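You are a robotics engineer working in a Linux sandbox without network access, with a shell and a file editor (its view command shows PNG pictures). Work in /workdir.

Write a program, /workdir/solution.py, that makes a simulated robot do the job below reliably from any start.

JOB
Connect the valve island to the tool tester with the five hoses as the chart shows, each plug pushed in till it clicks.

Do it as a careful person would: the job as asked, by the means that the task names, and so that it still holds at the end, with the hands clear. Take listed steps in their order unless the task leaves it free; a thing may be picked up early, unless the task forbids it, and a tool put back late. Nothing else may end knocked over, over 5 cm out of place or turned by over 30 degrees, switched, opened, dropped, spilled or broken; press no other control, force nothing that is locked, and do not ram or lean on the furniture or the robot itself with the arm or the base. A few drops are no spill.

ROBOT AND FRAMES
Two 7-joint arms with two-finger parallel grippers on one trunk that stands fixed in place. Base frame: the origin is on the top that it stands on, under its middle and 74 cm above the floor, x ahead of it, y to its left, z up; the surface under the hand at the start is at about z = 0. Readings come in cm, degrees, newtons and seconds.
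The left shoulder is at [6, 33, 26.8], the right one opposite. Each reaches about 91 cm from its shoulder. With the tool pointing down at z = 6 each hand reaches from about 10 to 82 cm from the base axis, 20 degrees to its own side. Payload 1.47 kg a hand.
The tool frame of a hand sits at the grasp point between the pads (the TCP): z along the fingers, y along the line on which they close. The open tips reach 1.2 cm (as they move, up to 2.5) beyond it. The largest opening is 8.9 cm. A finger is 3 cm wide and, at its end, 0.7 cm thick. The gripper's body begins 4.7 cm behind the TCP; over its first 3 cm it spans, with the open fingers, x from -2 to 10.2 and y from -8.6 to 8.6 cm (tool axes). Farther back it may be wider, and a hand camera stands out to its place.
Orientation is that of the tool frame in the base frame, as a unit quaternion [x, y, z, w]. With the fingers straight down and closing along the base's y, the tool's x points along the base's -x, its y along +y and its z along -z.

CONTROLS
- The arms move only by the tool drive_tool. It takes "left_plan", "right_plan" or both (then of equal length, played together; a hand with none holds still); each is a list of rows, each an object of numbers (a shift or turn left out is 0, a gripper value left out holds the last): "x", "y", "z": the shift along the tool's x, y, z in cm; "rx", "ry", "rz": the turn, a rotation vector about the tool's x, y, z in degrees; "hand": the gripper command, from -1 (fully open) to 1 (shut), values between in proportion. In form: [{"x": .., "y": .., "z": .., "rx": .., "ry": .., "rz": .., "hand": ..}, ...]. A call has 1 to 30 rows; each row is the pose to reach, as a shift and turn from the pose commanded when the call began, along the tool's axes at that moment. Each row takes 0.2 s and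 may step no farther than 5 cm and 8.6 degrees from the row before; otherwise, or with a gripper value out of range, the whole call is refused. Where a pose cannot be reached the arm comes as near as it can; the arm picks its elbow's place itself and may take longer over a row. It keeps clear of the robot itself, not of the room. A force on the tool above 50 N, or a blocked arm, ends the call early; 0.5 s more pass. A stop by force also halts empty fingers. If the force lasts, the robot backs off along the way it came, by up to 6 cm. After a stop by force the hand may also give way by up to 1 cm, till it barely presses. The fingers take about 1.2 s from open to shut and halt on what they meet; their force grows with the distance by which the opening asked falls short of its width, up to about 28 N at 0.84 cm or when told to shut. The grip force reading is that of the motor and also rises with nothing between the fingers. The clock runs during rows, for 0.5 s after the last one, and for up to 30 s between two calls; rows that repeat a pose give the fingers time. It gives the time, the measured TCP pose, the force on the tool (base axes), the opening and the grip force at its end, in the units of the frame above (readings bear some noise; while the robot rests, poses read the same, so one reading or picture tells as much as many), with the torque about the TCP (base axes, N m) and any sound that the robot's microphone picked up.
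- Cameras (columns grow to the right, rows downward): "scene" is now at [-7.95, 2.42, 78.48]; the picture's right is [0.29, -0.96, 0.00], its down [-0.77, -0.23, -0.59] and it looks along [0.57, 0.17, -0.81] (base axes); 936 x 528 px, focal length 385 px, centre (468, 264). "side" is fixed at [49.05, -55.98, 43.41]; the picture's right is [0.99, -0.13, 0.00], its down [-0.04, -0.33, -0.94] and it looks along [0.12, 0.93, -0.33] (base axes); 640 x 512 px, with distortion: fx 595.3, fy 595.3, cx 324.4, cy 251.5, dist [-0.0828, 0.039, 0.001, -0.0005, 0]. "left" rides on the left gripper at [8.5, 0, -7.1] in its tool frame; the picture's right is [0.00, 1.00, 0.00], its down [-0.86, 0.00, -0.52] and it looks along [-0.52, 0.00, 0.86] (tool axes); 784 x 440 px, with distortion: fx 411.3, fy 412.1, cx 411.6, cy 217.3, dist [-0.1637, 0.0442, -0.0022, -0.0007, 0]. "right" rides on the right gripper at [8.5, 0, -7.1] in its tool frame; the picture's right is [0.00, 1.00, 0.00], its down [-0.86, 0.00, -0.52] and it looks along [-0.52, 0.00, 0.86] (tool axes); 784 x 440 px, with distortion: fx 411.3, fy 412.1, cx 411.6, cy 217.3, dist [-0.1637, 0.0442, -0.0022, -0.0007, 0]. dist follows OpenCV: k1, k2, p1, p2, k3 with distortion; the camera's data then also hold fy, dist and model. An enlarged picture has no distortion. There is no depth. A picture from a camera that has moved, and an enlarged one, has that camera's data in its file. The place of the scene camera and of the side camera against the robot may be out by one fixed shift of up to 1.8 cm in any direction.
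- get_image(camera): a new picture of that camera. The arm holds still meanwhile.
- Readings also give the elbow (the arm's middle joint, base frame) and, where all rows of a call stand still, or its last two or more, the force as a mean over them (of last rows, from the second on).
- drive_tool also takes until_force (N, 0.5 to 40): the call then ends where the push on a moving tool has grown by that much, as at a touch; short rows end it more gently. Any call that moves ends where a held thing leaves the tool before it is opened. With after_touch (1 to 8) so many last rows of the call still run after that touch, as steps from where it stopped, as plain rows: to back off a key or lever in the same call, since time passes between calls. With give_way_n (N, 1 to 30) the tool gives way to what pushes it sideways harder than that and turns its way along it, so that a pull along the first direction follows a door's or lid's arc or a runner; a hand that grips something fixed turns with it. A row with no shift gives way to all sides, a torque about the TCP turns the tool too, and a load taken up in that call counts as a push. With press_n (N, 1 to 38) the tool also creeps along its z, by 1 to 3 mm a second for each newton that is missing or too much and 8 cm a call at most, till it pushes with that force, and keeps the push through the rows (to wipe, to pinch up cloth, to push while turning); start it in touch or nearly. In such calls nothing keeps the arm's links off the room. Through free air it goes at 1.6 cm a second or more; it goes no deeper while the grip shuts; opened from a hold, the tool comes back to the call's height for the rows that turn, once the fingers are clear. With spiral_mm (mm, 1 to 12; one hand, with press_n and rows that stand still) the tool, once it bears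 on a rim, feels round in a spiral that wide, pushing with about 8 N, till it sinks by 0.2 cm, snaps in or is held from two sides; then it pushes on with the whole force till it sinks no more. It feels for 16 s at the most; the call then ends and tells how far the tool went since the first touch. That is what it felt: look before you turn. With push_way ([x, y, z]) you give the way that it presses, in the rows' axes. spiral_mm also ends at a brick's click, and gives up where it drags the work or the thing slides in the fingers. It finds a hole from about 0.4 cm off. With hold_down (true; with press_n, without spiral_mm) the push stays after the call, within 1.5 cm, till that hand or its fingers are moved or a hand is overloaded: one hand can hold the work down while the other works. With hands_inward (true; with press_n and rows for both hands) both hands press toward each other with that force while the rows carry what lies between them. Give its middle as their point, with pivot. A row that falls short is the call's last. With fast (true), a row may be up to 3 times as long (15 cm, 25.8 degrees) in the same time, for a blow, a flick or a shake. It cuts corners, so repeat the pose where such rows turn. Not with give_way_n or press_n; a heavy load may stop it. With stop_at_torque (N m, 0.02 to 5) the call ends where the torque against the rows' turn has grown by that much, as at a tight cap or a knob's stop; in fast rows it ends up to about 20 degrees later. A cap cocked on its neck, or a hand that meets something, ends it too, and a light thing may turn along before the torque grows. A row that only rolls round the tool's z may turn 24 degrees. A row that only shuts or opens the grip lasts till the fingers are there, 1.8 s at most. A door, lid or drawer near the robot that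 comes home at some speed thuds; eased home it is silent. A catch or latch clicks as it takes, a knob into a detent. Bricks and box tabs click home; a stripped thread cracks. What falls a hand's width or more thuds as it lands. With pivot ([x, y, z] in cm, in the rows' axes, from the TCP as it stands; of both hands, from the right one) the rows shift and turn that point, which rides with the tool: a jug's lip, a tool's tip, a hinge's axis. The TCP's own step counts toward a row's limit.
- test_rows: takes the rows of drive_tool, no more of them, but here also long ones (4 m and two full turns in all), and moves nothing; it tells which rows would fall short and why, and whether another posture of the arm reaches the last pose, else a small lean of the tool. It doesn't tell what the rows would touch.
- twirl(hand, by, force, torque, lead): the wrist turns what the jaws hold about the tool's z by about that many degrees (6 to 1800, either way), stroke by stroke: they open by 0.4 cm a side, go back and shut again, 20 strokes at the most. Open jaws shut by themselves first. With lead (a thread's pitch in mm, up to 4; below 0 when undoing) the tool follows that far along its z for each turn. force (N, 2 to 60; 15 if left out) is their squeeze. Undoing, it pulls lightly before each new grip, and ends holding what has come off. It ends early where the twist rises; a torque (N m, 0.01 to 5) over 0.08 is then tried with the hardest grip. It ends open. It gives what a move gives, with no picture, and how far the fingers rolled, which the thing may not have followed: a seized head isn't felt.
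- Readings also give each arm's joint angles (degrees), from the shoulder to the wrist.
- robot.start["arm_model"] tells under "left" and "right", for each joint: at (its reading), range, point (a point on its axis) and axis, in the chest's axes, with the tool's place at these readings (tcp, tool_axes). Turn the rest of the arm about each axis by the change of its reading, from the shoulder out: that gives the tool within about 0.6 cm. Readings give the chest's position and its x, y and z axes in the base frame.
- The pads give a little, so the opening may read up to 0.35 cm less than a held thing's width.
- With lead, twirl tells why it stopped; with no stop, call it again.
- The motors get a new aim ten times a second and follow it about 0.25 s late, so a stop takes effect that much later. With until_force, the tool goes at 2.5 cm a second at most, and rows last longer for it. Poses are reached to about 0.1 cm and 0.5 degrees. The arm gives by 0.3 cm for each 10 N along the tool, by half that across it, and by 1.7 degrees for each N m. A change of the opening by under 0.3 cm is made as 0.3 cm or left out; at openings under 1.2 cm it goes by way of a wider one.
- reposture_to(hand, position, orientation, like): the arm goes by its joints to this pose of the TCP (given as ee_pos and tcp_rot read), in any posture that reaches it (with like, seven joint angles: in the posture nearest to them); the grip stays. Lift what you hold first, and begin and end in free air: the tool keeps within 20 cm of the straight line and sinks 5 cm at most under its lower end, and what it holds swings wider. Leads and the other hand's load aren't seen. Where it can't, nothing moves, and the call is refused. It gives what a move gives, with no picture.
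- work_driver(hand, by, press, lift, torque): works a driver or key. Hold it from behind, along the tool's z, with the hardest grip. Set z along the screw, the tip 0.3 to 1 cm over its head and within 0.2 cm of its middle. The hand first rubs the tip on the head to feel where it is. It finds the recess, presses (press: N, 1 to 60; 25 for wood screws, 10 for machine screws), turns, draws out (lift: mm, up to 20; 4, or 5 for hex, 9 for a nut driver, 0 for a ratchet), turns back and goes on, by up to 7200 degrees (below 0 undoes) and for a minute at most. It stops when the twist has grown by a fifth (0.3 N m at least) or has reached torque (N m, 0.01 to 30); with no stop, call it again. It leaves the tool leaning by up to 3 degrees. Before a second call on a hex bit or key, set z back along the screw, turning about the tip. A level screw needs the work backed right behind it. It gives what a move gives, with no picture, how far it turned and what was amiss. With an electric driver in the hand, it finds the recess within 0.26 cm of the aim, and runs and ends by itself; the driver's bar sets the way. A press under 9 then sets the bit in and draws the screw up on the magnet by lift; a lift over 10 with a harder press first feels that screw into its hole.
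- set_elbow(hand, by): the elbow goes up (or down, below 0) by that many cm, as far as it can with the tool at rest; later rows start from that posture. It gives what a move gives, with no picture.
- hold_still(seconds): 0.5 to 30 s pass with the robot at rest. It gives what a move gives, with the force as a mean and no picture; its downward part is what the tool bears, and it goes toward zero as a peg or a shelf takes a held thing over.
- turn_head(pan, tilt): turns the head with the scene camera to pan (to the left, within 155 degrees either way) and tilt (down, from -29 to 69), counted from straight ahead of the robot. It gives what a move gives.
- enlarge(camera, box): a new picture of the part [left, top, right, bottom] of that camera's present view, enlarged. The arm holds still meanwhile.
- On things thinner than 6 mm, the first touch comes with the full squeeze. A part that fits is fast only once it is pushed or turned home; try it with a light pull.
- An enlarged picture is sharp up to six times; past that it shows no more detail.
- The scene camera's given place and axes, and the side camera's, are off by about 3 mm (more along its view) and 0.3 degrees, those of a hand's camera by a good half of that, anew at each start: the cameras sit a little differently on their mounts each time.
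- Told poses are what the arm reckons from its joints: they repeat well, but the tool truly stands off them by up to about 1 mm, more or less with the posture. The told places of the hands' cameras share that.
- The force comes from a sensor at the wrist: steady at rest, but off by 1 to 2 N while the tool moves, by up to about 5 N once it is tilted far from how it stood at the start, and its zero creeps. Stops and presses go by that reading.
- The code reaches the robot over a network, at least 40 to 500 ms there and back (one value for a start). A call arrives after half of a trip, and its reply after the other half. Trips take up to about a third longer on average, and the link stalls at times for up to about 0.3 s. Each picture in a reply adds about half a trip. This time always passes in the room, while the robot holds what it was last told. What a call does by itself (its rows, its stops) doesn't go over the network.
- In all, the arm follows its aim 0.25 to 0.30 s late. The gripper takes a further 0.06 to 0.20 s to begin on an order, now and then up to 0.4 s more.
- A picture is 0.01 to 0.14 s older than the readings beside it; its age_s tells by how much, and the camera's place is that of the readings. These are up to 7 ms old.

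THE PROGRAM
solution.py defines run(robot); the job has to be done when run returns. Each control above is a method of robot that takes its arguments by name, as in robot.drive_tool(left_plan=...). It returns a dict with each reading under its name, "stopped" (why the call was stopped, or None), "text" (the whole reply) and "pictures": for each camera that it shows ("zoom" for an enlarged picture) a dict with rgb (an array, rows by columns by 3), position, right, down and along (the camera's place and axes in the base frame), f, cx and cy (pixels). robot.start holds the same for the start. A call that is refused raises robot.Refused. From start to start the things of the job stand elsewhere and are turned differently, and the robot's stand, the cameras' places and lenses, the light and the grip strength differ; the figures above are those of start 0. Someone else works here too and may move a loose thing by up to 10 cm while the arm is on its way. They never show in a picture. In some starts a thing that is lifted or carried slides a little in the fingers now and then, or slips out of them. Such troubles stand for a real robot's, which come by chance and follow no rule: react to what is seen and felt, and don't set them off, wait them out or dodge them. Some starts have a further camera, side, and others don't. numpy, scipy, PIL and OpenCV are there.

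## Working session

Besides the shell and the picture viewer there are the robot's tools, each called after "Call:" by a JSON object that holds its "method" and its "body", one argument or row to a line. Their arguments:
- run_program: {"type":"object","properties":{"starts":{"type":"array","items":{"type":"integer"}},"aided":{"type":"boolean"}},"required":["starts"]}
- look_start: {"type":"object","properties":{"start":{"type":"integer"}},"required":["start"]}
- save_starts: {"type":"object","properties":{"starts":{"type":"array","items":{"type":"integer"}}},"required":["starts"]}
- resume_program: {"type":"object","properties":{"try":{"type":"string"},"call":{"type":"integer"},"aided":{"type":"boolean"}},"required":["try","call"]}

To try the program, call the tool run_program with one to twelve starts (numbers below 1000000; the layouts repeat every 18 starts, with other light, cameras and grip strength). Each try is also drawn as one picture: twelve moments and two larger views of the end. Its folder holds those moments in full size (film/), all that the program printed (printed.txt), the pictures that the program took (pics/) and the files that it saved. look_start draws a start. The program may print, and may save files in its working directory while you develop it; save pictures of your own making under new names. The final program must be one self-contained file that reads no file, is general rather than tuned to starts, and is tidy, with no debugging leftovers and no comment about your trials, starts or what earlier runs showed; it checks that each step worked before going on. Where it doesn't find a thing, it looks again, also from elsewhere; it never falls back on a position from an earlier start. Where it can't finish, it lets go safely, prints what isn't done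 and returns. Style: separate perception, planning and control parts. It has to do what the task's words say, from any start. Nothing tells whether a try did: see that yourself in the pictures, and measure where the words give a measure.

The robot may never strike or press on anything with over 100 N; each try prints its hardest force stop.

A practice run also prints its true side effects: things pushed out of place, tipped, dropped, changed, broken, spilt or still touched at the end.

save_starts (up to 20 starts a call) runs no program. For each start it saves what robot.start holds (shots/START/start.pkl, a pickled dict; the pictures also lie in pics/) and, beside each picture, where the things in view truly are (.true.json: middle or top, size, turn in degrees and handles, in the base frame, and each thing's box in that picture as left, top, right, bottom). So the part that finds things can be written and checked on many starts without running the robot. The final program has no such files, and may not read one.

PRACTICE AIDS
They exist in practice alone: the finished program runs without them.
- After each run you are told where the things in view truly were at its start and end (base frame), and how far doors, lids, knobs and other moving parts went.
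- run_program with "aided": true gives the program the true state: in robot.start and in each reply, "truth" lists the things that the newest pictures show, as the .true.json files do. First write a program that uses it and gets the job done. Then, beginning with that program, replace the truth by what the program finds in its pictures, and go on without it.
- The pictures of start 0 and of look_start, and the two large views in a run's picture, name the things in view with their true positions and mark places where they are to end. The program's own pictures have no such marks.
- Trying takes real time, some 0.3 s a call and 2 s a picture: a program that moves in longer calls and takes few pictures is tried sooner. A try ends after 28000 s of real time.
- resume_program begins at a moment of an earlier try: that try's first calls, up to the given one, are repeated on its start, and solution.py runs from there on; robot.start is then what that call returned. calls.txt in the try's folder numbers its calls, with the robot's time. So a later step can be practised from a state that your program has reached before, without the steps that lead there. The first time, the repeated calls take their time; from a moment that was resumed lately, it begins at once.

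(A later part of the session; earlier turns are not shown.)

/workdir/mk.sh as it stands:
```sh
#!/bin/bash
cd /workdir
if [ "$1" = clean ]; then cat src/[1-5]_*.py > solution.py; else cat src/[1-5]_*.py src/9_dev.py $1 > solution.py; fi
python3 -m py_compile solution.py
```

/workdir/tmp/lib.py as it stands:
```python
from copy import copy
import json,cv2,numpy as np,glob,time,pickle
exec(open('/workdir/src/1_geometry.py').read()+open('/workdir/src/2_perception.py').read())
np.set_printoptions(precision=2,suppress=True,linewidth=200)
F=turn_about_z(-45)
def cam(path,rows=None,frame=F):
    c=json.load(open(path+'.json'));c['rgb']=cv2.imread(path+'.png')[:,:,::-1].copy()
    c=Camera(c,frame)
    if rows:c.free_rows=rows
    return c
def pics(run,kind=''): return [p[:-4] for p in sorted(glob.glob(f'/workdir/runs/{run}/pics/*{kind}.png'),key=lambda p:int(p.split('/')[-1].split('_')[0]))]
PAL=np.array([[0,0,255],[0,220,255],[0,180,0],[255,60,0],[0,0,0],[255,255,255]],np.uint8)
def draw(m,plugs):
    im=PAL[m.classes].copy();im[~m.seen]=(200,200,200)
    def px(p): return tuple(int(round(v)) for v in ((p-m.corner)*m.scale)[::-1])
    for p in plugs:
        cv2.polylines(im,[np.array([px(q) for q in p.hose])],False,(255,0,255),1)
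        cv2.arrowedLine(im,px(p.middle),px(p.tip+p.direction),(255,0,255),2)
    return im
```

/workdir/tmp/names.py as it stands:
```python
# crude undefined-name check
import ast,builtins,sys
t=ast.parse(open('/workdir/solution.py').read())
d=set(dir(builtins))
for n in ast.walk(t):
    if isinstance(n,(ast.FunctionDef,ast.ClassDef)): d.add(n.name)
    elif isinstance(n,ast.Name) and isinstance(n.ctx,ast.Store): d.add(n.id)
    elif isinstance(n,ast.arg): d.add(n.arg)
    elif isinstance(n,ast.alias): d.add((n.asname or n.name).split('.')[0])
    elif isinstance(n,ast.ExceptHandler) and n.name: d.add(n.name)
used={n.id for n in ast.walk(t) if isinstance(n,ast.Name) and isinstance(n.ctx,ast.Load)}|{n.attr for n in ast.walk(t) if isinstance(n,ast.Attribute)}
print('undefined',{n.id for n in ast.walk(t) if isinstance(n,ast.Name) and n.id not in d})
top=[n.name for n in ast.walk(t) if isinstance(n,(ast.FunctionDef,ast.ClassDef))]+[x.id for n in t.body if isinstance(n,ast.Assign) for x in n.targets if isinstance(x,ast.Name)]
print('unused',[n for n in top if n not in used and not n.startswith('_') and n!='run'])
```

```bash
cd /workdir && cp -r src src_053 && ./mk.sh clean && python3 tmp/names.py; wc solution.py; python3 -m py_compile solution.py && grep -n -i -E "open\(|truth|pickle|imwrite|log\.txt|debug|start [0-9]|trial" solution.py; tail -40 solution.py; python3 - <<'E'
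import random
random.seed(53)
lay=list(range(18)); random.shuffle(lay)
s=[random.randrange(3000,55000)*18+l for l in lay]
print(s, [x%18 for x in s])
E
```

```text
undefined set()
unused []
 1857 10767 90628 solution.py
                raise Setback("a plug won't go home")
            return len(self.seated) == len(self.bench.ports) and not self.arm.heard_pop
        return False

    def let_go(self):
        """Lay down whatever the fingers hold, and lift the hand clear."""
        with suppress(Setback, self.robot.Refused):
            if self.arm.holds_something and self.arm.pose.position[0] > self.bench.face + 5:
                lay_down(self.arm, FINGER_END + 1.5, 2.4)
            else:
                self.arm.grip(2.4)
            self.arm.rise(TRAVEL_HEIGHT + 6)

    def work(self):
        """Do the job; tells what kept it from being finished, or None."""
        trouble = "it took too many steps"
        for _ in range(MOST_STEPS):
            try:
                if self.advance():
                    trouble = None
                    break
                self.setbacks, self.failed_spots = 0, []
            except (Setback, self.robot.Refused) as setback:
                self.let_go()
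                self.setbacks += 1
                if self.setbacks == MOST_SETBACKS_IN_A_ROW:
                    trouble = str(setback)
                    break
        self.let_go()
        return trouble


def run(robot):
    job = Job(robot)
    trouble = job.work()
    if trouble is None:
        print("All five hoses are connected as the chart shows.")
    else:
        left = [COLOURS[colour] for colour, ports in job.wiring.items() if set(ports) - job.seated]
        print(f"Not done ({trouble}). Hoses not connected at both ends: {', '.join(left) or 'all'}.")
[253642, 109308, 478947, 324269, 574111, 287815, 323920, 203258, 217017, 468288, 652723, 956849, 817262, 429437, 657484, 832893, 529682, 118986] [4, 12, 3, 17, 1, 13, 10, 2, 9, 0, 7, 5, 8, 11, 16, 15, 14, 6]
```

Call:
{"method": "run_program", "body": {
  "starts": [253642,109308,478947,324269,574111,287815,323920,203258,217017,468288,652723,956849]
}}

```text
start 253642: the program ran to its end; ended at 757 s after 475 calls; force stops 0; side effects: none; picture: runs/053_start253642/film.png
truly, at the start (base frame, cm): blue hose middle [56.3, 27.0, 0.4]; blue hose plug middle [40.7, 10.3, 0.7], turned 137.0 degrees; blue hose plug middle [71.9, 43.6, 0.7], turned 137.0 degrees; green hose middle [42.9, 27.4, 0.4]; green hose plug middle [28.4, 9.7, 0.7], turned -40.0 degrees; green hose plug middle [57.6, 44.9, 0.7], turned 140.0 degrees; red hose middle [59.6, 17.9, 0.4]; red hose plug middle [42.9, 2.3, 0.7], turned 133.0 degrees; red hose plug middle [76.4, 33.4, 0.7], turned 133.0 degrees; yellow hose middle [56.0, 34.3, 0.4]; yellow hose plug middle [39.5, 18.6, 0.7], turned -47.0 degrees; yellow hose plug middle [72.7, 49.9, 0.7], turned -47.0 degrees; black hose middle [55.7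, 19.3, 0.4]; black hose plug middle [39.0, 3.8, 0.7], turned -47.0 degrees; black hose plug middle [72.7, 34.6, 0.7], turned 132.0 degrees; air line chart middle [30.2, 50.3, 16.8], turned 54.0 degrees
truly, at the end (base frame, cm): blue hose middle [53.2, 27.6, 2.9]; blue hose plug middle [36.2, 25.1, 4.2], turned -139.0 degrees; blue hose plug middle [55.0, 43.9, 4.2], turned -118.0 degrees; green hose middle [54.4, 27.2, 3.2]; green hose plug middle [38.7, 27.6, 4.2], turned -131.0 degrees; green hose plug middle [52.4, 41.3, 4.2], turned 34.0 degrees; red hose middle [58.2, 32.8, 2.3]; red hose plug middle [41.3, 30.2, 4.2], turned -107.0 degrees; red hose plug middle [60.1, 49.0, 4.2], turned -133.0 degrees; yellow hose middle [60.2, 34.4, 3.2]; yellow hose plug middle [43.9, 32.7, 4.1], turned -151.0 degrees; yellow hose plug middle [62.6, 51.5, 4.1], turned 49.0 degrees; black hose middle [59.3, 31.8, 2.3]; black hose plug middle [46.4, 35.2, 4.1], turned 58.0 degrees; black hose plug middle [57.6, 46.4, 4.1], turned 68.0 degrees; air line chart middle [30.2, 50.3, 16.8], turned 54.0 degrees
All five hoses are connected as the chart shows.

start 109308: the program ran to its end; ended at 801 s after 560 calls; force stops 0; side effects: none; picture: runs/053_start109308/film.png
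truly, at the start (base frame, cm): blue hose middle [53.7, 25.4, 0.4]; blue hose plug middle [37.8, 9.0, 0.7], turned 136.0 degrees; blue hose plug middle [69.7, 41.7, 0.7], turned 136.0 degrees; green hose middle [42.2, 26.1, 0.5]; green hose plug middle [25.4, 10.8, 0.7], turned -56.0 degrees; green hose plug middle [55.6, 44.3, 0.8], turned -9.0 degrees; red hose middle [62.7, 18.6, 0.4]; red hose plug middle [46.1, 2.9, 0.7], turned 133.0 degrees; red hose plug middle [79.4, 34.2, 0.7], turned 133.0 degrees; yellow hose middle [53.4, 36.6, 0.4]; yellow hose plug middle [35.9, 22.3, 0.7], turned 135.0 degrees; yellow hose plug middle [73.0, 48.2, 0.7], turned 117.0 degrees; black hose middle [59.0, 25.6, 0.4]; black hose plug middle [43.4, 8.9, 0.7], turned -43.0 degrees; black hose plug middle [74.7, 42.2, 0.7], turned 137.0 degrees; air line chart middle [30.1, 57.3, 16.8], turned 62.0 degrees
truly, at the end (base frame, cm): blue hose middle [53.3, 27.7, 2.8]; blue hose plug middle [36.2, 25.1, 4.2], turned -133.0 degrees; blue hose plug middle [55.0, 43.9, 4.2], turned 26.0 degrees; green hose middle [53.0, 25.7, 3.0]; green hose plug middle [38.7, 27.6, 4.1], turned 55.0 degrees; green hose plug middle [52.4, 41.3, 4.1], turned 56.0 degrees; red hose middle [58.3, 32.8, 2.4]; red hose plug middle [41.3, 30.2, 4.2], turned -127.0 degrees; red hose plug middle [60.1, 49.0, 4.2], turned -132.0 degrees; yellow hose middle [60.8, 35.4, 2.3]; yellow hose plug middle [43.8, 32.7, 4.2], turned -120.0 degrees; yellow hose plug middle [62.6, 51.5, 4.2], turned -133.0 degrees; black hose middle [59.4, 31.9, 2.5]; black hose plug middle [46.4, 35.2, 4.1], turned 55.0 degrees; black hose plug middle [57.6, 46.4, 4.1], turned 90.0 degrees; air line chart middle [30.1, 57.3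, 16.8], turned 62.0 degrees
All five hoses are connected as the chart shows.

start 478947: the program ran to its end; ended at 732 s after 570 calls; force stops 0; side effects: none; picture: runs/053_start478947/film.png
truly, at the start (base frame, cm): blue hose middle [59.3, 29.1, 0.4]; blue hose plug middle [43.2, 12.8, 0.7], turned 135.0 degrees; blue hose plug middle [75.4, 45.2, 0.7], turned 135.0 degrees; green hose middle [52.8, 38.2, 0.5]; green hose plug middle [38.0, 21.0, 0.8], turned 166.0 degrees; green hose plug middle [69.6, 53.5, 0.7], turned 131.0 degrees; red hose middle [59.4, 16.5, 0.4]; red hose plug middle [43.0, 0.5, 0.7], turned 133.0 degrees; red hose plug middle [75.7, 32.5, 0.7], turned 135.0 degrees; yellow hose middle [41.9, 29.0, 0.5]; yellow hose plug middle [24.8, 13.8, 0.7], turned -51.0 degrees; yellow hose plug middle [57.3, 45.8, 0.8], turned -15.0 degrees; black hose middle [62.3, 23.5, 0.4]; black hose plug middle [47.2, 6.3, 0.7], turned 140.0 degrees; black hose plug middle [77.6, 40.4, 0.7], turned 139.0 degrees; air line chart middle [35.1, 58.2, 16.8], turned 41.0 degrees
truly, at the end (base frame, cm): blue hose middle [52.4, 26.8, 2.8]; blue hose plug middle [36.2, 25.1, 4.2], turned 50.0 degrees; blue hose plug middle [55.0, 43.8, 4.1], turned -151.0 degrees; green hose middle [53.0, 25.8, 2.9]; green hose plug middle [38.7, 27.6, 4.2], turned 46.0 degrees; green hose plug middle [52.4, 41.3, 4.2], turned -137.0 degrees; red hose middle [58.2, 32.8, 2.3]; red hose plug middle [41.3, 30.1, 4.2], turned -116.0 degrees; red hose plug middle [60.1, 48.9, 4.2], turned -133.0 degrees; yellow hose middle [60.8, 35.1, 3.6]; yellow hose plug middle [43.8, 32.7, 4.2], turned 33.0 degrees; yellow hose plug middle [62.6,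 51.5, 4.2], turned -134.0 degrees; black hose middle [59.3, 31.8, 2.6]; black hose plug middle [46.3, 35.2, 4.2], turned 46.0 degrees; black hose plug middle [57.5, 46.4, 4.2], turned -138.0 degrees; air line chart middle [35.1, 58.2, 16.8], turned 41.0 degrees
All five hoses are connected as the chart shows.

start 324269: the program ran to its end; ended at 759 s after 541 calls; force stops 0; side effects: none; picture: runs/053_start324269/film.png
truly, at the start (base frame, cm): blue hose middle [47.4, 25.3, 0.6]; blue hose plug middle [35.0, 6.1, 0.7], turned 141.0 degrees; blue hose plug middle [57.1, 45.9, 0.8], turned 134.0 degrees; green hose middle [52.9, 38.0, 0.4]; green hose plug middle [38.8, 20.1, 0.7], turned -39.0 degrees; green hose plug middle [67.2, 55.8, 0.7], turned -37.0 degrees; red hose middle [59.1, 19.6, 0.4]; red hose plug middle [42.8, 3.5, 0.7], turned 134.0 degrees; red hose plug middle [75.5, 35.4, 0.7], turned 134.0 degrees; yellow hose middle [49.5, 28.4, 0.4]; yellow hose plug middle [33.4, 12.2, 0.7], turned -42.0 degrees; yellow hose plug middle [65.8, 44.3, 0.7], turned -43.0 degrees; black hose middle [62.8, 27.8, 0.4]; black hose plug middle [46.6, 11.6, 0.7], turned -45.0 degrees; black hose plug middle [79.2, 43.7, 0.7], turned 135.0 degrees; air line chart middle [34.2, 57.8, 16.8], turned 29.0 degrees
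truly, at the end (base frame, cm): blue hose middle [52.4, 26.7, 3.1]; blue hose plug middle [36.2, 25.1, 4.1], turned 56.0 degrees; blue hose plug middle [55.0, 43.8, 4.1], turned 59.0 degrees; green hose middle [53.1, 25.7, 3.4]; green hose plug middle [38.7, 27.6, 4.2], turned 49.0 degrees; green hose plug middle [52.4, 41.3, 4.2], turned 55.0 degrees; red hose middle [57.5, 31.9, 2.4]; red hose plug middle [41.3, 30.1, 4.1], turned 93.0 degrees; red hose plug middle [60.1, 48.9, 4.1], turned 53.0 degrees; yellow hose middle [60.2, 34.4, 3.3]; yellow hose plug middle [43.8, 32.7, 4.1], turned -155.0 degrees; yellow hose plug middle [62.6, 51.5, 4.2], turned 48.0 degrees; black hose middle [59.3, 31.8, 2.4]; black hose plug middle [46.4, 35.2, 4.1], turned 54.0 degrees; black hose plug middle [57.6, 46.4, 4.1], turned 60.0 degrees; air line chart middle [34.2, 57.8, 16.8], turned 29.0 degrees
All five hoses are connected as the chart shows.

start 574111: the program ran to its end; ended at 1475 s after 1132 calls; force stops 0; side effects: none; picture: runs/053_start574111/film.png
truly, at the start (base frame, cm): blue hose middle [57.1, 19.2, 0.7]; blue hose plug middle [37.1, 8.2, 0.7], turned -60.0 degrees; blue hose plug middle [78.1, 28.4, 0.7], turned -47.0 degrees; green hose middle [43.7, 27.7, 0.6]; green hose plug middle [29.0, 10.2, 0.7], turned 136.0 degrees; green hose plug middle [57.2, 46.2, 0.8], turned 130.0 degrees; red hose middle [66.7, 23.4, 0.4]; red hose plug middle [51.3, 6.6, 0.7], turned 137.0 degrees; red hose plug middle [82.3, 40.1, 0.7], turned 135.0 degrees; yellow hose middle [52.5, 38.0, 0.4]; yellow hose plug middle [35.3, 22.9, 0.7], turned -49.0 degrees; yellow hose plug middle [68.9, 53.8, 0.7], turned -42.0 degrees; black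 hose middle [62.2, 28.0, 0.4]; black hose plug middle [50.5, 8.7, 0.7], turned 158.0 degrees; black hose plug middle [77.0, 45.3, 0.7], turned 138.0 degrees; air line chart middle [33.6, 53.9, 16.8], turned 56.0 degrees
truly, at the end (base frame, cm): blue hose middle [28.1, -3.6, 0.4]; blue hose plug middle [10.8, -18.6, 0.7], turned -49.0 degrees; blue hose plug middle [45.6, 11.1, 0.7], turned -55.0 degrees; green hose middle [62.6, 22.2, 0.1]; green hose plug middle [68.0, 9.0, -14.6], turned 90.0 degrees; green hose plug middle [52.6, 41.0, 4.2], turned 45.0 degrees; red hose middle [58.3, 32.8, 2.4]; red hose plug middle [41.3, 30.2, 4.2], turned -93.0 degrees; red hose plug middle [60.1, 49.0, 4.2], turned -131.0 degrees; yellow hose middle [60.8, 35.4, 2.2]; yellow hose plug middle [43.8, 32.7, 4.2], turned -114.0 degrees; yellow hose plug middle [62.6, 51.5, 4.2], turned -132.0 degrees; black hose middle [28.8, -4.7, 0.7]; black hose plug middle [13.9, -22.1, 0.7], turned 142.0 degrees; black hose plug middle [43.6, 12.8, 0.8], turned 138.0 degrees
Not done (it took too many steps). Hoses not connected at both ends: green, blue, black.

start 287815: the program ran to its end; ended at 775 s after 563 calls; force stops 0; side effects: none; picture: runs/053_start287815/film.png
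truly, at the start (base frame, cm): blue hose middle [47.5, 30.2, 0.5]; blue hose plug middle [38.8, 9.3, 0.7], turned -15.0 degrees; blue hose plug middle [60.3, 49.0, 0.7], turned -41.0 degrees; green hose middle [46.3, 26.6, 0.4]; green hose plug middle [30.0, 10.9, 0.7], turned 137.0 degrees; green hose plug middle [64.0, 40.9, 0.7], turned 130.0 degrees; red hose middle [63.6, 23.8, 0.4]; red hose plug middle [47.4, 7.8, 0.7], turned 134.0 degrees; red hose plug middle [80.0, 39.8, 0.7], turned 134.0 degrees; yellow hose middle [54.3, 26.7, 0.5]; yellow hose plug middle [34.9, 14.9, 1.2], turned 116.0 degrees; yellow hose plug middle [69.8, 42.9, 0.7], turned 146.0 degrees; black hose middle [61.2, 26.4, 0.4]; black hose plug middle [45.2, 10.2, 0.7], turned -46.0 degrees; black hose plug middle [77.5, 42.5, 0.7], turned 135.0 degrees; air line chart middle [33.6, 55.1, 16.8], turned 56.0 degrees
truly, at the end (base frame, cm): blue hose middle [53.2, 27.7, 2.7]; blue hose plug middle [36.2, 25.1, 4.2], turned -116.0 degrees; blue hose plug middle [55.0, 43.9, 4.2], turned -132.0 degrees; green hose middle [53.0, 25.7, 3.0]; green hose plug middle [38.7, 27.6, 4.1], turned 55.0 degrees; green hose plug middle [52.4, 41.3, 4.1], turned 61.0 degrees; red hose middle [58.2, 32.8, 2.1]; red hose plug middle [41.3, 30.1, 4.2], turned -125.0 degrees; red hose plug middle [60.1, 48.9, 4.2], turned -132.0 degrees; yellow hose middle [60.8, 35.2, 3.1]; yellow hose plug middle [43.8, 32.7, 4.2], turned 40.0 degrees; yellow hose plug middle [62.6, 51.5, 4.2], turned -133.0 degrees; black hose middle [59.3, 31.8, 2.3]; black hose plug middle [46.4, 35.2, 4.1], turned 62.0 degrees; black hose plug middle [57.5, 46.4, 4.1], turned 55.0 degrees; air line chart middle [33.6,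 55.1, 16.8], turned 56.0 degrees
All five hoses are connected as the chart shows.

start 323920: the program ran to its end; ended at 727 s after 522 calls; force stops 0; side effects: none; picture: runs/053_start323920/film.png
truly, at the start (base frame, cm): blue hose middle [53.3, 23.1, 0.4]; blue hose plug middle [37.4, 6.9, 0.7], turned 139.0 degrees; blue hose plug middle [69.5, 39.0, 0.7], turned 140.0 degrees; green hose middle [50.8, 34.6, 0.4]; green hose plug middle [33.5, 19.7, 0.7], turned -49.0 degrees; green hose plug middle [68.1, 49.4, 0.7], turned 131.0 degrees; red hose middle [67.8, 22.2, 0.4]; red hose plug middle [51.5, 6.2, 0.7], turned 134.0 degrees; red hose plug middle [84.2, 38.1, 0.7], turned 134.0 degrees; yellow hose middle [53.2, 22.9, 0.6]; yellow hose plug middle [42.0, 3.0, 0.7], turned 148.0 degrees; yellow hose plug middle [64.4, 42.9, 0.7], turned 149.0 degrees; black hose middle [62.0, 26.0, 0.4]; black hose plug middle [45.0, 10.8, 0.8], turned 155.0 degrees; black hose plug middle [76.4, 43.5, 0.7], turned 145.0 degrees; air line chart middle [33.4, 50.7, 16.8], turned 41.0 degrees
truly, at the end (base frame, cm): blue hose middle [53.3, 27.6, 3.1]; blue hose plug middle [36.2, 25.1, 4.2], turned -133.0 degrees; blue hose plug middle [55.0, 43.9, 4.2], turned -103.0 degrees; green hose middle [53.1, 25.7, 3.3]; green hose plug middle [38.7, 27.6, 4.1], turned 56.0 degrees; green hose plug middle [52.4, 41.3, 4.2], turned 56.0 degrees; red hose middle [58.2, 32.8, 2.2]; red hose plug middle [41.3, 30.2, 4.2], turned -87.0 degrees; red hose plug middle [60.1, 49.0, 4.2], turned -134.0 degrees; yellow hose middle [60.2, 34.5, 2.7]; yellow hose plug middle [43.9, 32.7, 4.1], turned -145.0 degrees; yellow hose plug middle [62.6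, 51.5, 4.2], turned 47.0 degrees; black hose middle [59.4, 31.8, 2.7]; black hose plug middle [46.4, 35.2, 4.2], turned 61.0 degrees; black hose plug middle [57.6, 46.4, 4.1], turned 52.0 degrees; air line chart middle [33.4, 50.7, 16.8], turned 41.0 degrees
All five hoses are connected as the chart shows.

start 203258: the program ran to its end; ended at 673 s after 540 calls; force stops 0; side effects: none; picture: runs/053_start203258/film.png
truly, at the start (base frame, cm): blue hose middle [40.0, 24.6, 0.4]; blue hose plug middle [24.0, 8.3, 0.7], turned 135.0 degrees; blue hose plug middle [56.1, 40.8, 0.7], turned 135.0 degrees; green hose middle [42.2, 20.0, 0.4]; green hose plug middle [26.8, 3.1, 0.7], turned -43.0 degrees; green hose plug middle [57.7, 36.7, 0.7], turned 137.0 degrees; red hose middle [63.8, 17.6, 0.4]; red hose plug middle [47.7, 1.5, 0.7], turned 135.0 degrees; red hose plug middle [80.1, 33.7, 0.7], turned 135.0 degrees; yellow hose middle [51.6, 16.2, 0.6]; yellow hose plug middle [35.2, 0.4, 0.7], turned 132.0 degrees; yellow hose plug middle [66.1, 33.5, 0.7], turned 134.0 degrees; black hose middle [57.5, 20.5, 0.5]; black hose plug middle [43.2, 2.7, 0.7], turned -40.0 degrees; black hose plug middle [73.6, 36.7, 0.7], turned -49.0 degrees; air line chart middle [31.6, 49.0, 16.8], turned 45.0 degrees
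truly, at the end (base frame, cm): blue hose middle [49.0, 23.2, 3.3]; blue hose plug middle [32.7, 21.5, 4.1], turned 56.0 degrees; blue hose plug middle [51.5, 40.3, 4.1], turned 62.0 degrees; green hose middle [49.4, 22.5, 2.4]; green hose plug middle [35.2, 24.1, 4.2], turned 45.0 degrees; green hose plug middle [48.9, 37.8, 4.2], turned -136.0 degrees; red hose middle [53.9, 28.4, 2.5]; red hose plug middle [37.8, 26.6, 4.1], turned 63.0 degrees; red hose plug middle [56.5, 45.4, 4.1], turned 65.0 degrees; yellow hose middle [57.5, 31.9, 2.8]; yellow hose plug middle [40.3, 29.2, 4.2], turned -134.0 degrees; yellow hose plug middle [59.1, 48.0, 4.2], turned -125.0 degrees; black hose middle [55.8, 28.2, 2.9]; black hose plug middle [42.8, 31.7, 4.2], turned 49.0 degrees; black hose plug middle [54.0, 42.9, 4.1], turned 87.0 degrees; air line chart middle [31.6, 49.0, 16.8], turned 45.0 degrees
All five hoses are connected as the chart shows.

start 217017: the program ran to its end; ended at 715 s after 509 calls; force stops 0; side effects: none; picture: runs/053_start217017/film.png
truly, at the start (base frame, cm): blue hose middle [55.1, 19.1, 0.4]; blue hose plug middle [41.5, 0.8, 0.7], turned -40.0 degrees; blue hose plug middle [65.5, 39.0, 0.7], turned -19.0 degrees; green hose middle [51.0, 36.8, 0.4]; green hose plug middle [37.0, 19.1, 0.7], turned 148.0 degrees; green hose plug middle [66.9, 53.0, 0.7], turned 136.0 degrees; red hose middle [57.7, 11.5, 0.4]; red hose plug middle [41.5, -4.7, 0.7], turned 135.0 degrees; red hose plug middle [73.9, 27.5, 0.7], turned 135.0 degrees; yellow hose middle [44.7, 25.6, 0.5]; yellow hose plug middle [33.2, 5.8, 0.7], turned -33.0 degrees; yellow hose plug middle [56.8, 45.0, 0.8], turned -14.0 degrees;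 black hose middle [59.6, 27.5, 0.5]; black hose plug middle [41.8, 13.2, 0.7], turned 133.0 degrees; black hose plug middle [78.2, 40.6, 0.7], turned 125.0 degrees; air line chart middle [30.8, 53.6, 16.8], turned 58.0 degrees
truly, at the end (base frame, cm): blue hose middle [52.4, 26.8, 2.7]; blue hose plug middle [36.2, 25.1, 4.2], turned 49.0 degrees; blue hose plug middle [55.0, 43.8, 4.2], turned 55.0 degrees; green hose middle [53.1, 25.8, 3.2]; green hose plug middle [38.7, 27.6, 4.1], turned 51.0 degrees; green hose plug middle [52.4, 41.3, 4.2], turned 52.0 degrees; red hose middle [58.2, 32.8, 2.3]; red hose plug middle [41.3, 30.1, 4.2], turned -128.0 degrees; red hose plug middle [60.1, 49.0, 4.2], turned -130.0 degrees; yellow hose middle [60.1, 34.3, 3.3]; yellow hose plug middle [43.8, 32.7, 4.1], turned -151.0 degrees; yellow hose plug middle [62.6, 51.5, 4.2], turned 47.0 degrees; black hose middle [59.3, 31.8, 2.4]; black hose plug middle [46.4, 35.2, 4.1], turned 55.0 degrees; black hose plug middle [57.5, 46.4, 4.1], turned 61.0 degrees; air line chart middle [30.8, 53.6, 16.8], turned 58.0 degrees
All five hoses are connected as the chart shows.

start 468288: the program ran to its end; ended at 642 s after 523 calls; force stops 0; side effects: none; picture: runs/053_start468288/film.png
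truly, at the start (base frame, cm): blue hose middle [48.4, 36.0, 0.4]; blue hose plug middle [32.3, 19.8, 0.7], turned 134.0 degrees; blue hose plug middle [65.0, 51.7, 0.7], turned 130.0 degrees; green hose middle [46.1, 23.0, 0.4]; green hose plug middle [33.9, 3.7, 0.7], turned 148.0 degrees; green hose plug middle [60.5, 40.8, 0.7], turned 135.0 degrees; red hose middle [64.4, 19.7, 0.4]; red hose plug middle [47.7, 4.1, 0.7], turned 133.0 degrees; red hose plug middle [81.3, 35.1, 0.7], turned 133.0 degrees; yellow hose middle [55.3, 23.1, 0.5]; yellow hose plug middle [42.5, 4.1, 0.7], turned 143.0 degrees; yellow hose plug middle [66.7, 42.8, 0.7], turned 151.0 degrees; black hose middle [60.4, 28.0, 0.4]; black hose plug middle [41.9, 14.6, 0.7], turned -55.0 degrees; black hose plug middle [77.8, 42.6, 0.7], turned -47.0 degrees; air line chart middle [30.6, 54.4, 16.8], turned 62.0 degrees
truly, at the end (base frame, cm): blue hose middle [52.6, 26.8, 3.6]; blue hose plug middle [36.2, 25.1, 4.1], turned 54.0 degrees; blue hose plug middle [55.0, 43.9, 4.2], turned 57.0 degrees; green hose middle [52.9, 25.7, 2.9]; green hose plug middle [38.7, 27.6, 4.1], turned 53.0 degrees; green hose plug middle [52.5, 41.3, 4.1], turned 61.0 degrees; red hose middle [58.2, 32.8, 2.2]; red hose plug middle [41.3, 30.2, 4.2], turned 34.0 degrees; red hose plug middle [60.1, 49.0, 4.2], turned -132.0 degrees; yellow hose middle [60.1, 34.4, 2.8]; yellow hose plug middle [43.8, 32.7, 4.1], turned -146.0 degrees; yellow hose plug middle [62.6, 51.5, 4.1], turned 49.0 degrees; black hose middle [61.0, 33.5, 2.8]; black hose plug middle [46.4, 35.2, 4.2], turned -126.0 degrees; black hose plug middle [57.5, 46.4, 4.2], turned -124.0 degrees; air line chart middle [30.6, 54.4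, 16.8], turned 62.0 degrees
All five hoses are connected as the chart shows.

start 652723: the program ran to its end; ended at 1004 s after 664 calls; force stops 0; side effects: none; picture: runs/053_start652723/film.png
truly, at the start (base frame, cm): blue hose middle [57.1, 26.9, 0.4]; blue hose plug middle [41.2, 10.4, 0.7], turned -47.0 degrees; blue hose plug middle [72.9, 43.4, 0.7], turned 135.0 degrees; green hose middle [52.8, 33.1, 0.4]; green hose plug middle [36.8, 17.1, 0.7], turned 140.0 degrees; green hose plug middle [69.6, 48.4, 0.7], turned -43.0 degrees; red hose middle [64.8, 22.2, 0.4]; red hose plug middle [49.2, 5.5, 0.7], turned 137.0 degrees; red hose plug middle [80.5, 38.8, 0.7], turned 137.0 degrees; yellow hose middle [56.1, 36.0, 0.7]; yellow hose plug middle [45.2, 15.9, 0.8], turned -35.0 degrees; yellow hose plug middle [68.4, 55.3, 0.7], turned -35.0 degrees; black hose middle [59.9, 24.6, 0.4]; black hose plug middle [44.4, 7.9, 0.7], turned -43.0 degrees; black hose plug middle [75.6, 41.3, 0.7], turned 137.0 degrees; air line chart middle [30.2, 54.0, 16.8], turned 65.0 degrees
truly, at the end (base frame, cm): blue hose middle [56.2, 30.3, 3.3]; blue hose plug middle [39.8, 28.6, 4.1], turned -147.0 degrees; blue hose plug middle [58.5, 47.4, 4.2], turned 47.0 degrees; green hose middle [56.3, 29.3, 2.5]; green hose plug middle [42.3, 31.1, 4.2], turned 48.0 degrees; green hose plug middle [56.0, 44.8, 4.1], turned -151.0 degrees; red hose middle [61.8, 36.3, 2.3]; red hose plug middle [44.8, 33.7, 4.1], turned -89.0 degrees; red hose plug middle [63.6, 52.5, 4.2], turned -133.0 degrees; yellow hose middle [64.4, 38.7, 3.5]; yellow hose plug middle [47.3, 36.2, 4.2], turned 37.0 degrees; yellow hose plug middle [66.2,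 55.0, 4.2], turned -133.0 degrees; black hose middle [62.9, 35.4, 2.4]; black hose plug middle [49.9, 38.8, 4.1], turned 66.0 degrees; black hose plug middle [61.1, 49.9, 4.1], turned 55.0 degrees; air line chart middle [30.2, 54.0, 16.8], turned 65.0 degrees
All five hoses are connected as the chart shows.

start 956849: the program ran to its end; ended at 816 s after 517 calls; force stops 0; side effects: none; picture: runs/053_start956849/film.png
truly, at the start (base frame, cm): blue hose middle [48.3, 28.4, 0.6]; blue hose plug middle [37.9, 8.0, 0.7], turned 151.0 degrees; blue hose plug middle [59.3, 48.5, 0.7], turned 147.0 degrees; green hose middle [52.4, 35.4, 0.4]; green hose plug middle [37.4, 18.4, 0.7], turned 142.0 degrees; green hose plug middle [68.5, 51.5, 0.7], turned 136.0 degrees; red hose middle [62.2, 20.6, 0.4]; red hose plug middle [47.1, 3.4, 0.7], turned 138.0 degrees; red hose plug middle [77.4, 37.6, 0.7], turned 138.0 degrees; yellow hose middle [54.9, 32.7, 0.5]; yellow hose plug middle [38.5, 16.8, 0.8], turned 155.0 degrees; yellow hose plug middle [70.8, 49.1, 0.7], turned 138.0 degrees; black hose middle [60.0, 26.1, 0.4]; black hose plug middle [44.6, 9.2, 0.7], turned -43.0 degrees; black hose plug middle [75.5, 42.8, 0.7], turned 137.0 degrees; air line chart middle [31.2, 54.9, 16.8], turned 63.0 degrees
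truly, at the end (base frame, cm): blue hose middle [52.3, 26.9, 2.6]; blue hose plug middle [36.2, 25.1, 4.2], turned 46.0 degrees; blue hose plug middle [55.0, 43.8, 4.2], turned -140.0 degrees; green hose middle [53.1, 25.8, 3.2]; green hose plug middle [38.7, 27.6, 4.1], turned 51.0 degrees; green hose plug middle [52.4, 41.3, 4.2], turned 61.0 degrees; red hose middle [58.2, 32.8, 2.3]; red hose plug middle [41.3, 30.2, 4.2], turned 28.0 degrees; red hose plug middle [60.1, 48.9, 4.2], turned -134.0 degrees; yellow hose middle [60.2, 34.4, 3.2]; yellow hose plug middle [43.8, 32.7, 4.1], turned -152.0 degrees; yellow hose plug middle [62.6, 51.5, 4.1], turned 49.0 degrees; black hose middle [59.3, 31.8, 2.4]; black hose plug middle [46.4, 35.2, 4.1], turned 56.0 degrees; black hose plug middle [57.6, 46.4, 4.1], turned 86.0 degrees; air line chart middle [31.2, 54.9, 16.8], turned 63.0 degrees
All five hoses are connected as the chart shows.
```

View /workdir/runs/053_start574111/film.png

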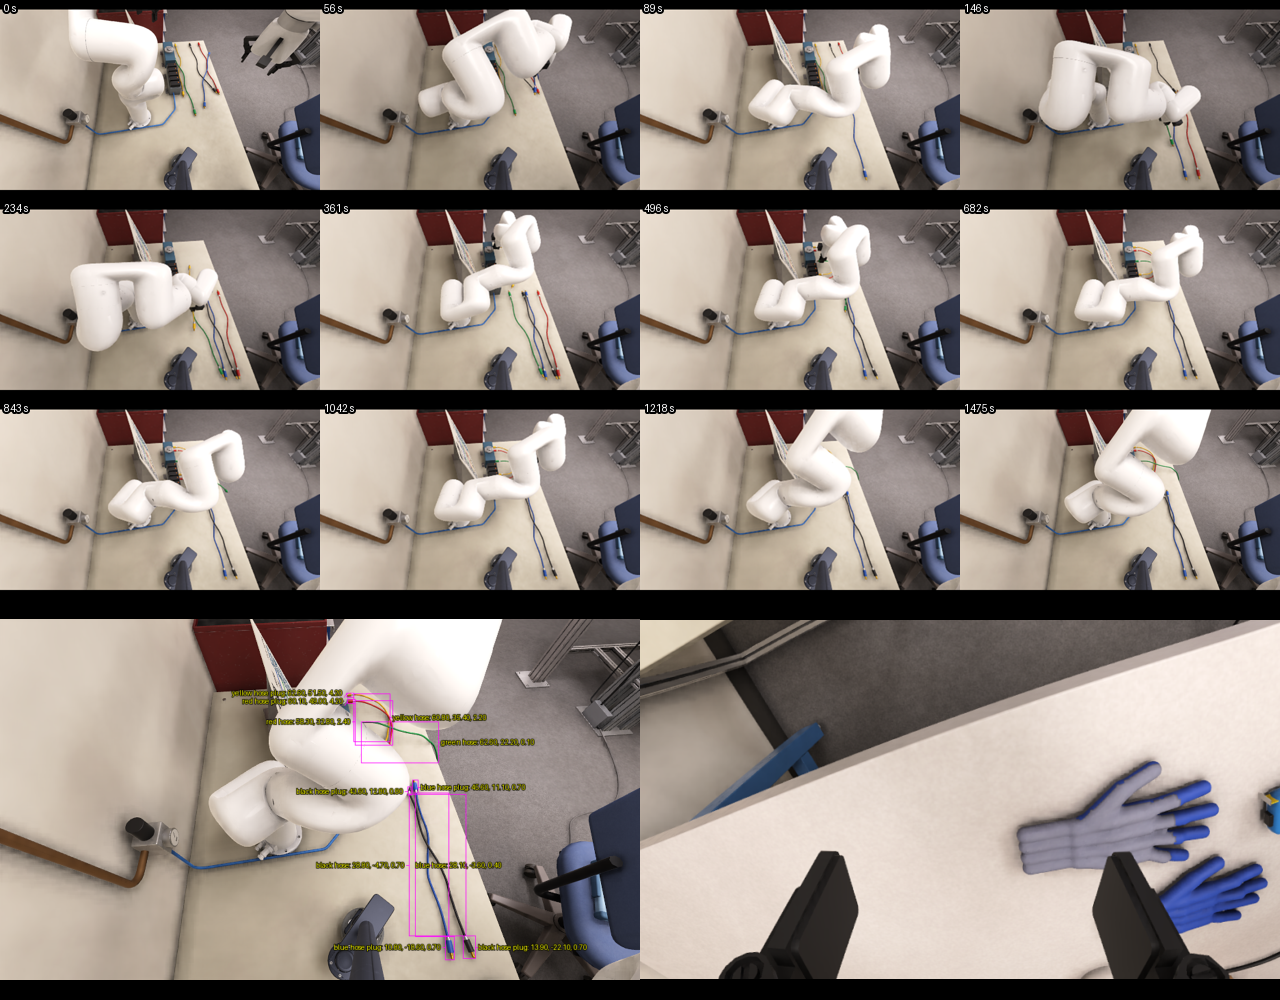

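```bash
cd /workdir && cp solution.py solution_053_clean.py; ls runs/053_start574111; ls runs/053_start574111/pics | wc -l; head -c 1500 runs/053_start574111/calls.txt; cat tmp/pp.py; cat tmp/sv.py
```

```text
calls.txt
film
film.png
pics
printed.txt
solution.py
354
1 1.9 s reposture_to
2 3.6 s reposture_to
3 5.4 s reposture_to
4 7.0 s reposture_to
5 8.2 s drive_tool
6 12.9 s reposture_to
7 13.7 s drive_tool
8 15.4 s reposture_to
9 15.4 s get_image
10 16.8 s reposture_to
11 16.9 s get_image
12 23.1 s reposture_to
13 23.2 s get_image
14 25.4 s reposture_to
15 25.5 s get_image
16 31.0 s reposture_to
17 31.1 s enlarge
18 32.0 s reposture_to
19 32.1 s enlarge
20 34.6 s reposture_to
21 34.7 s enlarge
22 35.7 s reposture_to
23 35.8 s enlarge
24 37.9 s reposture_to
25 37.9 s get_image
26 40.2 s drive_tool
27 41.8 s reposture_to
28 41.9 s get_image
29 45.3 s reposture_to
30 45.4 s get_image
31 46.9 s drive_tool
32 48.3 s drive_tool
33 50.6 s drive_tool
34 51.4 s drive_tool
35 52.8 s drive_tool
36 53.8 s drive_tool
37 54.8 s reposture_to
38 56.0 s reposture_to
39 57.1 s reposture_to
40 58.3 s reposture_to
41 59.4 s reposture_to
42 60.3 s reposture_to
43 61.2 s reposture_to
44 62.4 s reposture_to
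45 63.6 s reposture_to
46 64.6 s reposture_to
47 65.6 s reposture_to
48 66.5 s reposture_to
49 67.5 s reposture_to
50 68.5 s reposture_to
51 69.6 s reposture_to
52 71.0 s reposture_to
53 72.4 s reposture_to
54 74.8 s drive_tool
55 76.0 s drive_tool
56 77.0 s drive_tool
57 78.2 s drive_tool
58 79.7 s drive_tool
59 84.1 s reposture_to
60 84.2 s get_image
61 87.7 s reposture_to
62 87.8 s get_image
63 89.3 s drive_tool
64 90.5 s drive_tool
65 93.1 s drive_tool
66 93.9 s drive_tool
67 95.1 s drive_tool
68 96.2 s drive_tool
69 97.2 s reposture_to
70 98.3 s repo# pp.py run cols width from to [from to ...]: sheet of all pictures in those ranges
import sys
exec(open('/workdir/tmp/lib.py').read())
sys.path.insert(0,'/workdir/tmp');from sheet import sheet
r=sys.argv[1];k=list(map(int,sys.argv[4:]));n=lambda p:int(p.split('/')[-1].split('_')[0])
fs=[p for p in pics(r) if any(a<=n(p)<=b for a,b in zip(k[::2],k[1::2]))]
sheet([cv2.resize(cv2.imread(f+'.png'),(784,440)) for f in fs],'/workdir/tmp/s.jpg',int(sys.argv[2]),int(sys.argv[3]),labels=[f.split('/')[-1] for f in fs])
# sheet of survey pictures of runs: sv.py cols width run[:from:to] ...
import sys
exec(open('/workdir/tmp/lib.py').read())
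sys.path.insert(0,'/workdir/tmp');from sheet import sheet
fs=[]
for a in sys.argv[3:]:
    r,*k=a.split(':')
    f=[p+'.png' for p in pics(r,'left') if json.load(open(p+'.json'))['position'][2]>47 and int(p.split('/')[-1].split('_')[0])>20]
    print(r,len(f));fs+=f[slice(*map(int,k))] if k else f
sheet([cv2.imread(f)[:330] for f in fs],'/workdir/tmp/s.jpg',int(sys.argv[1]),int(sys.argv[2]),labels=[f.split('/')[3][9:]+':'+f.split('/')[-1].split('_')[0] for f in fs])
```

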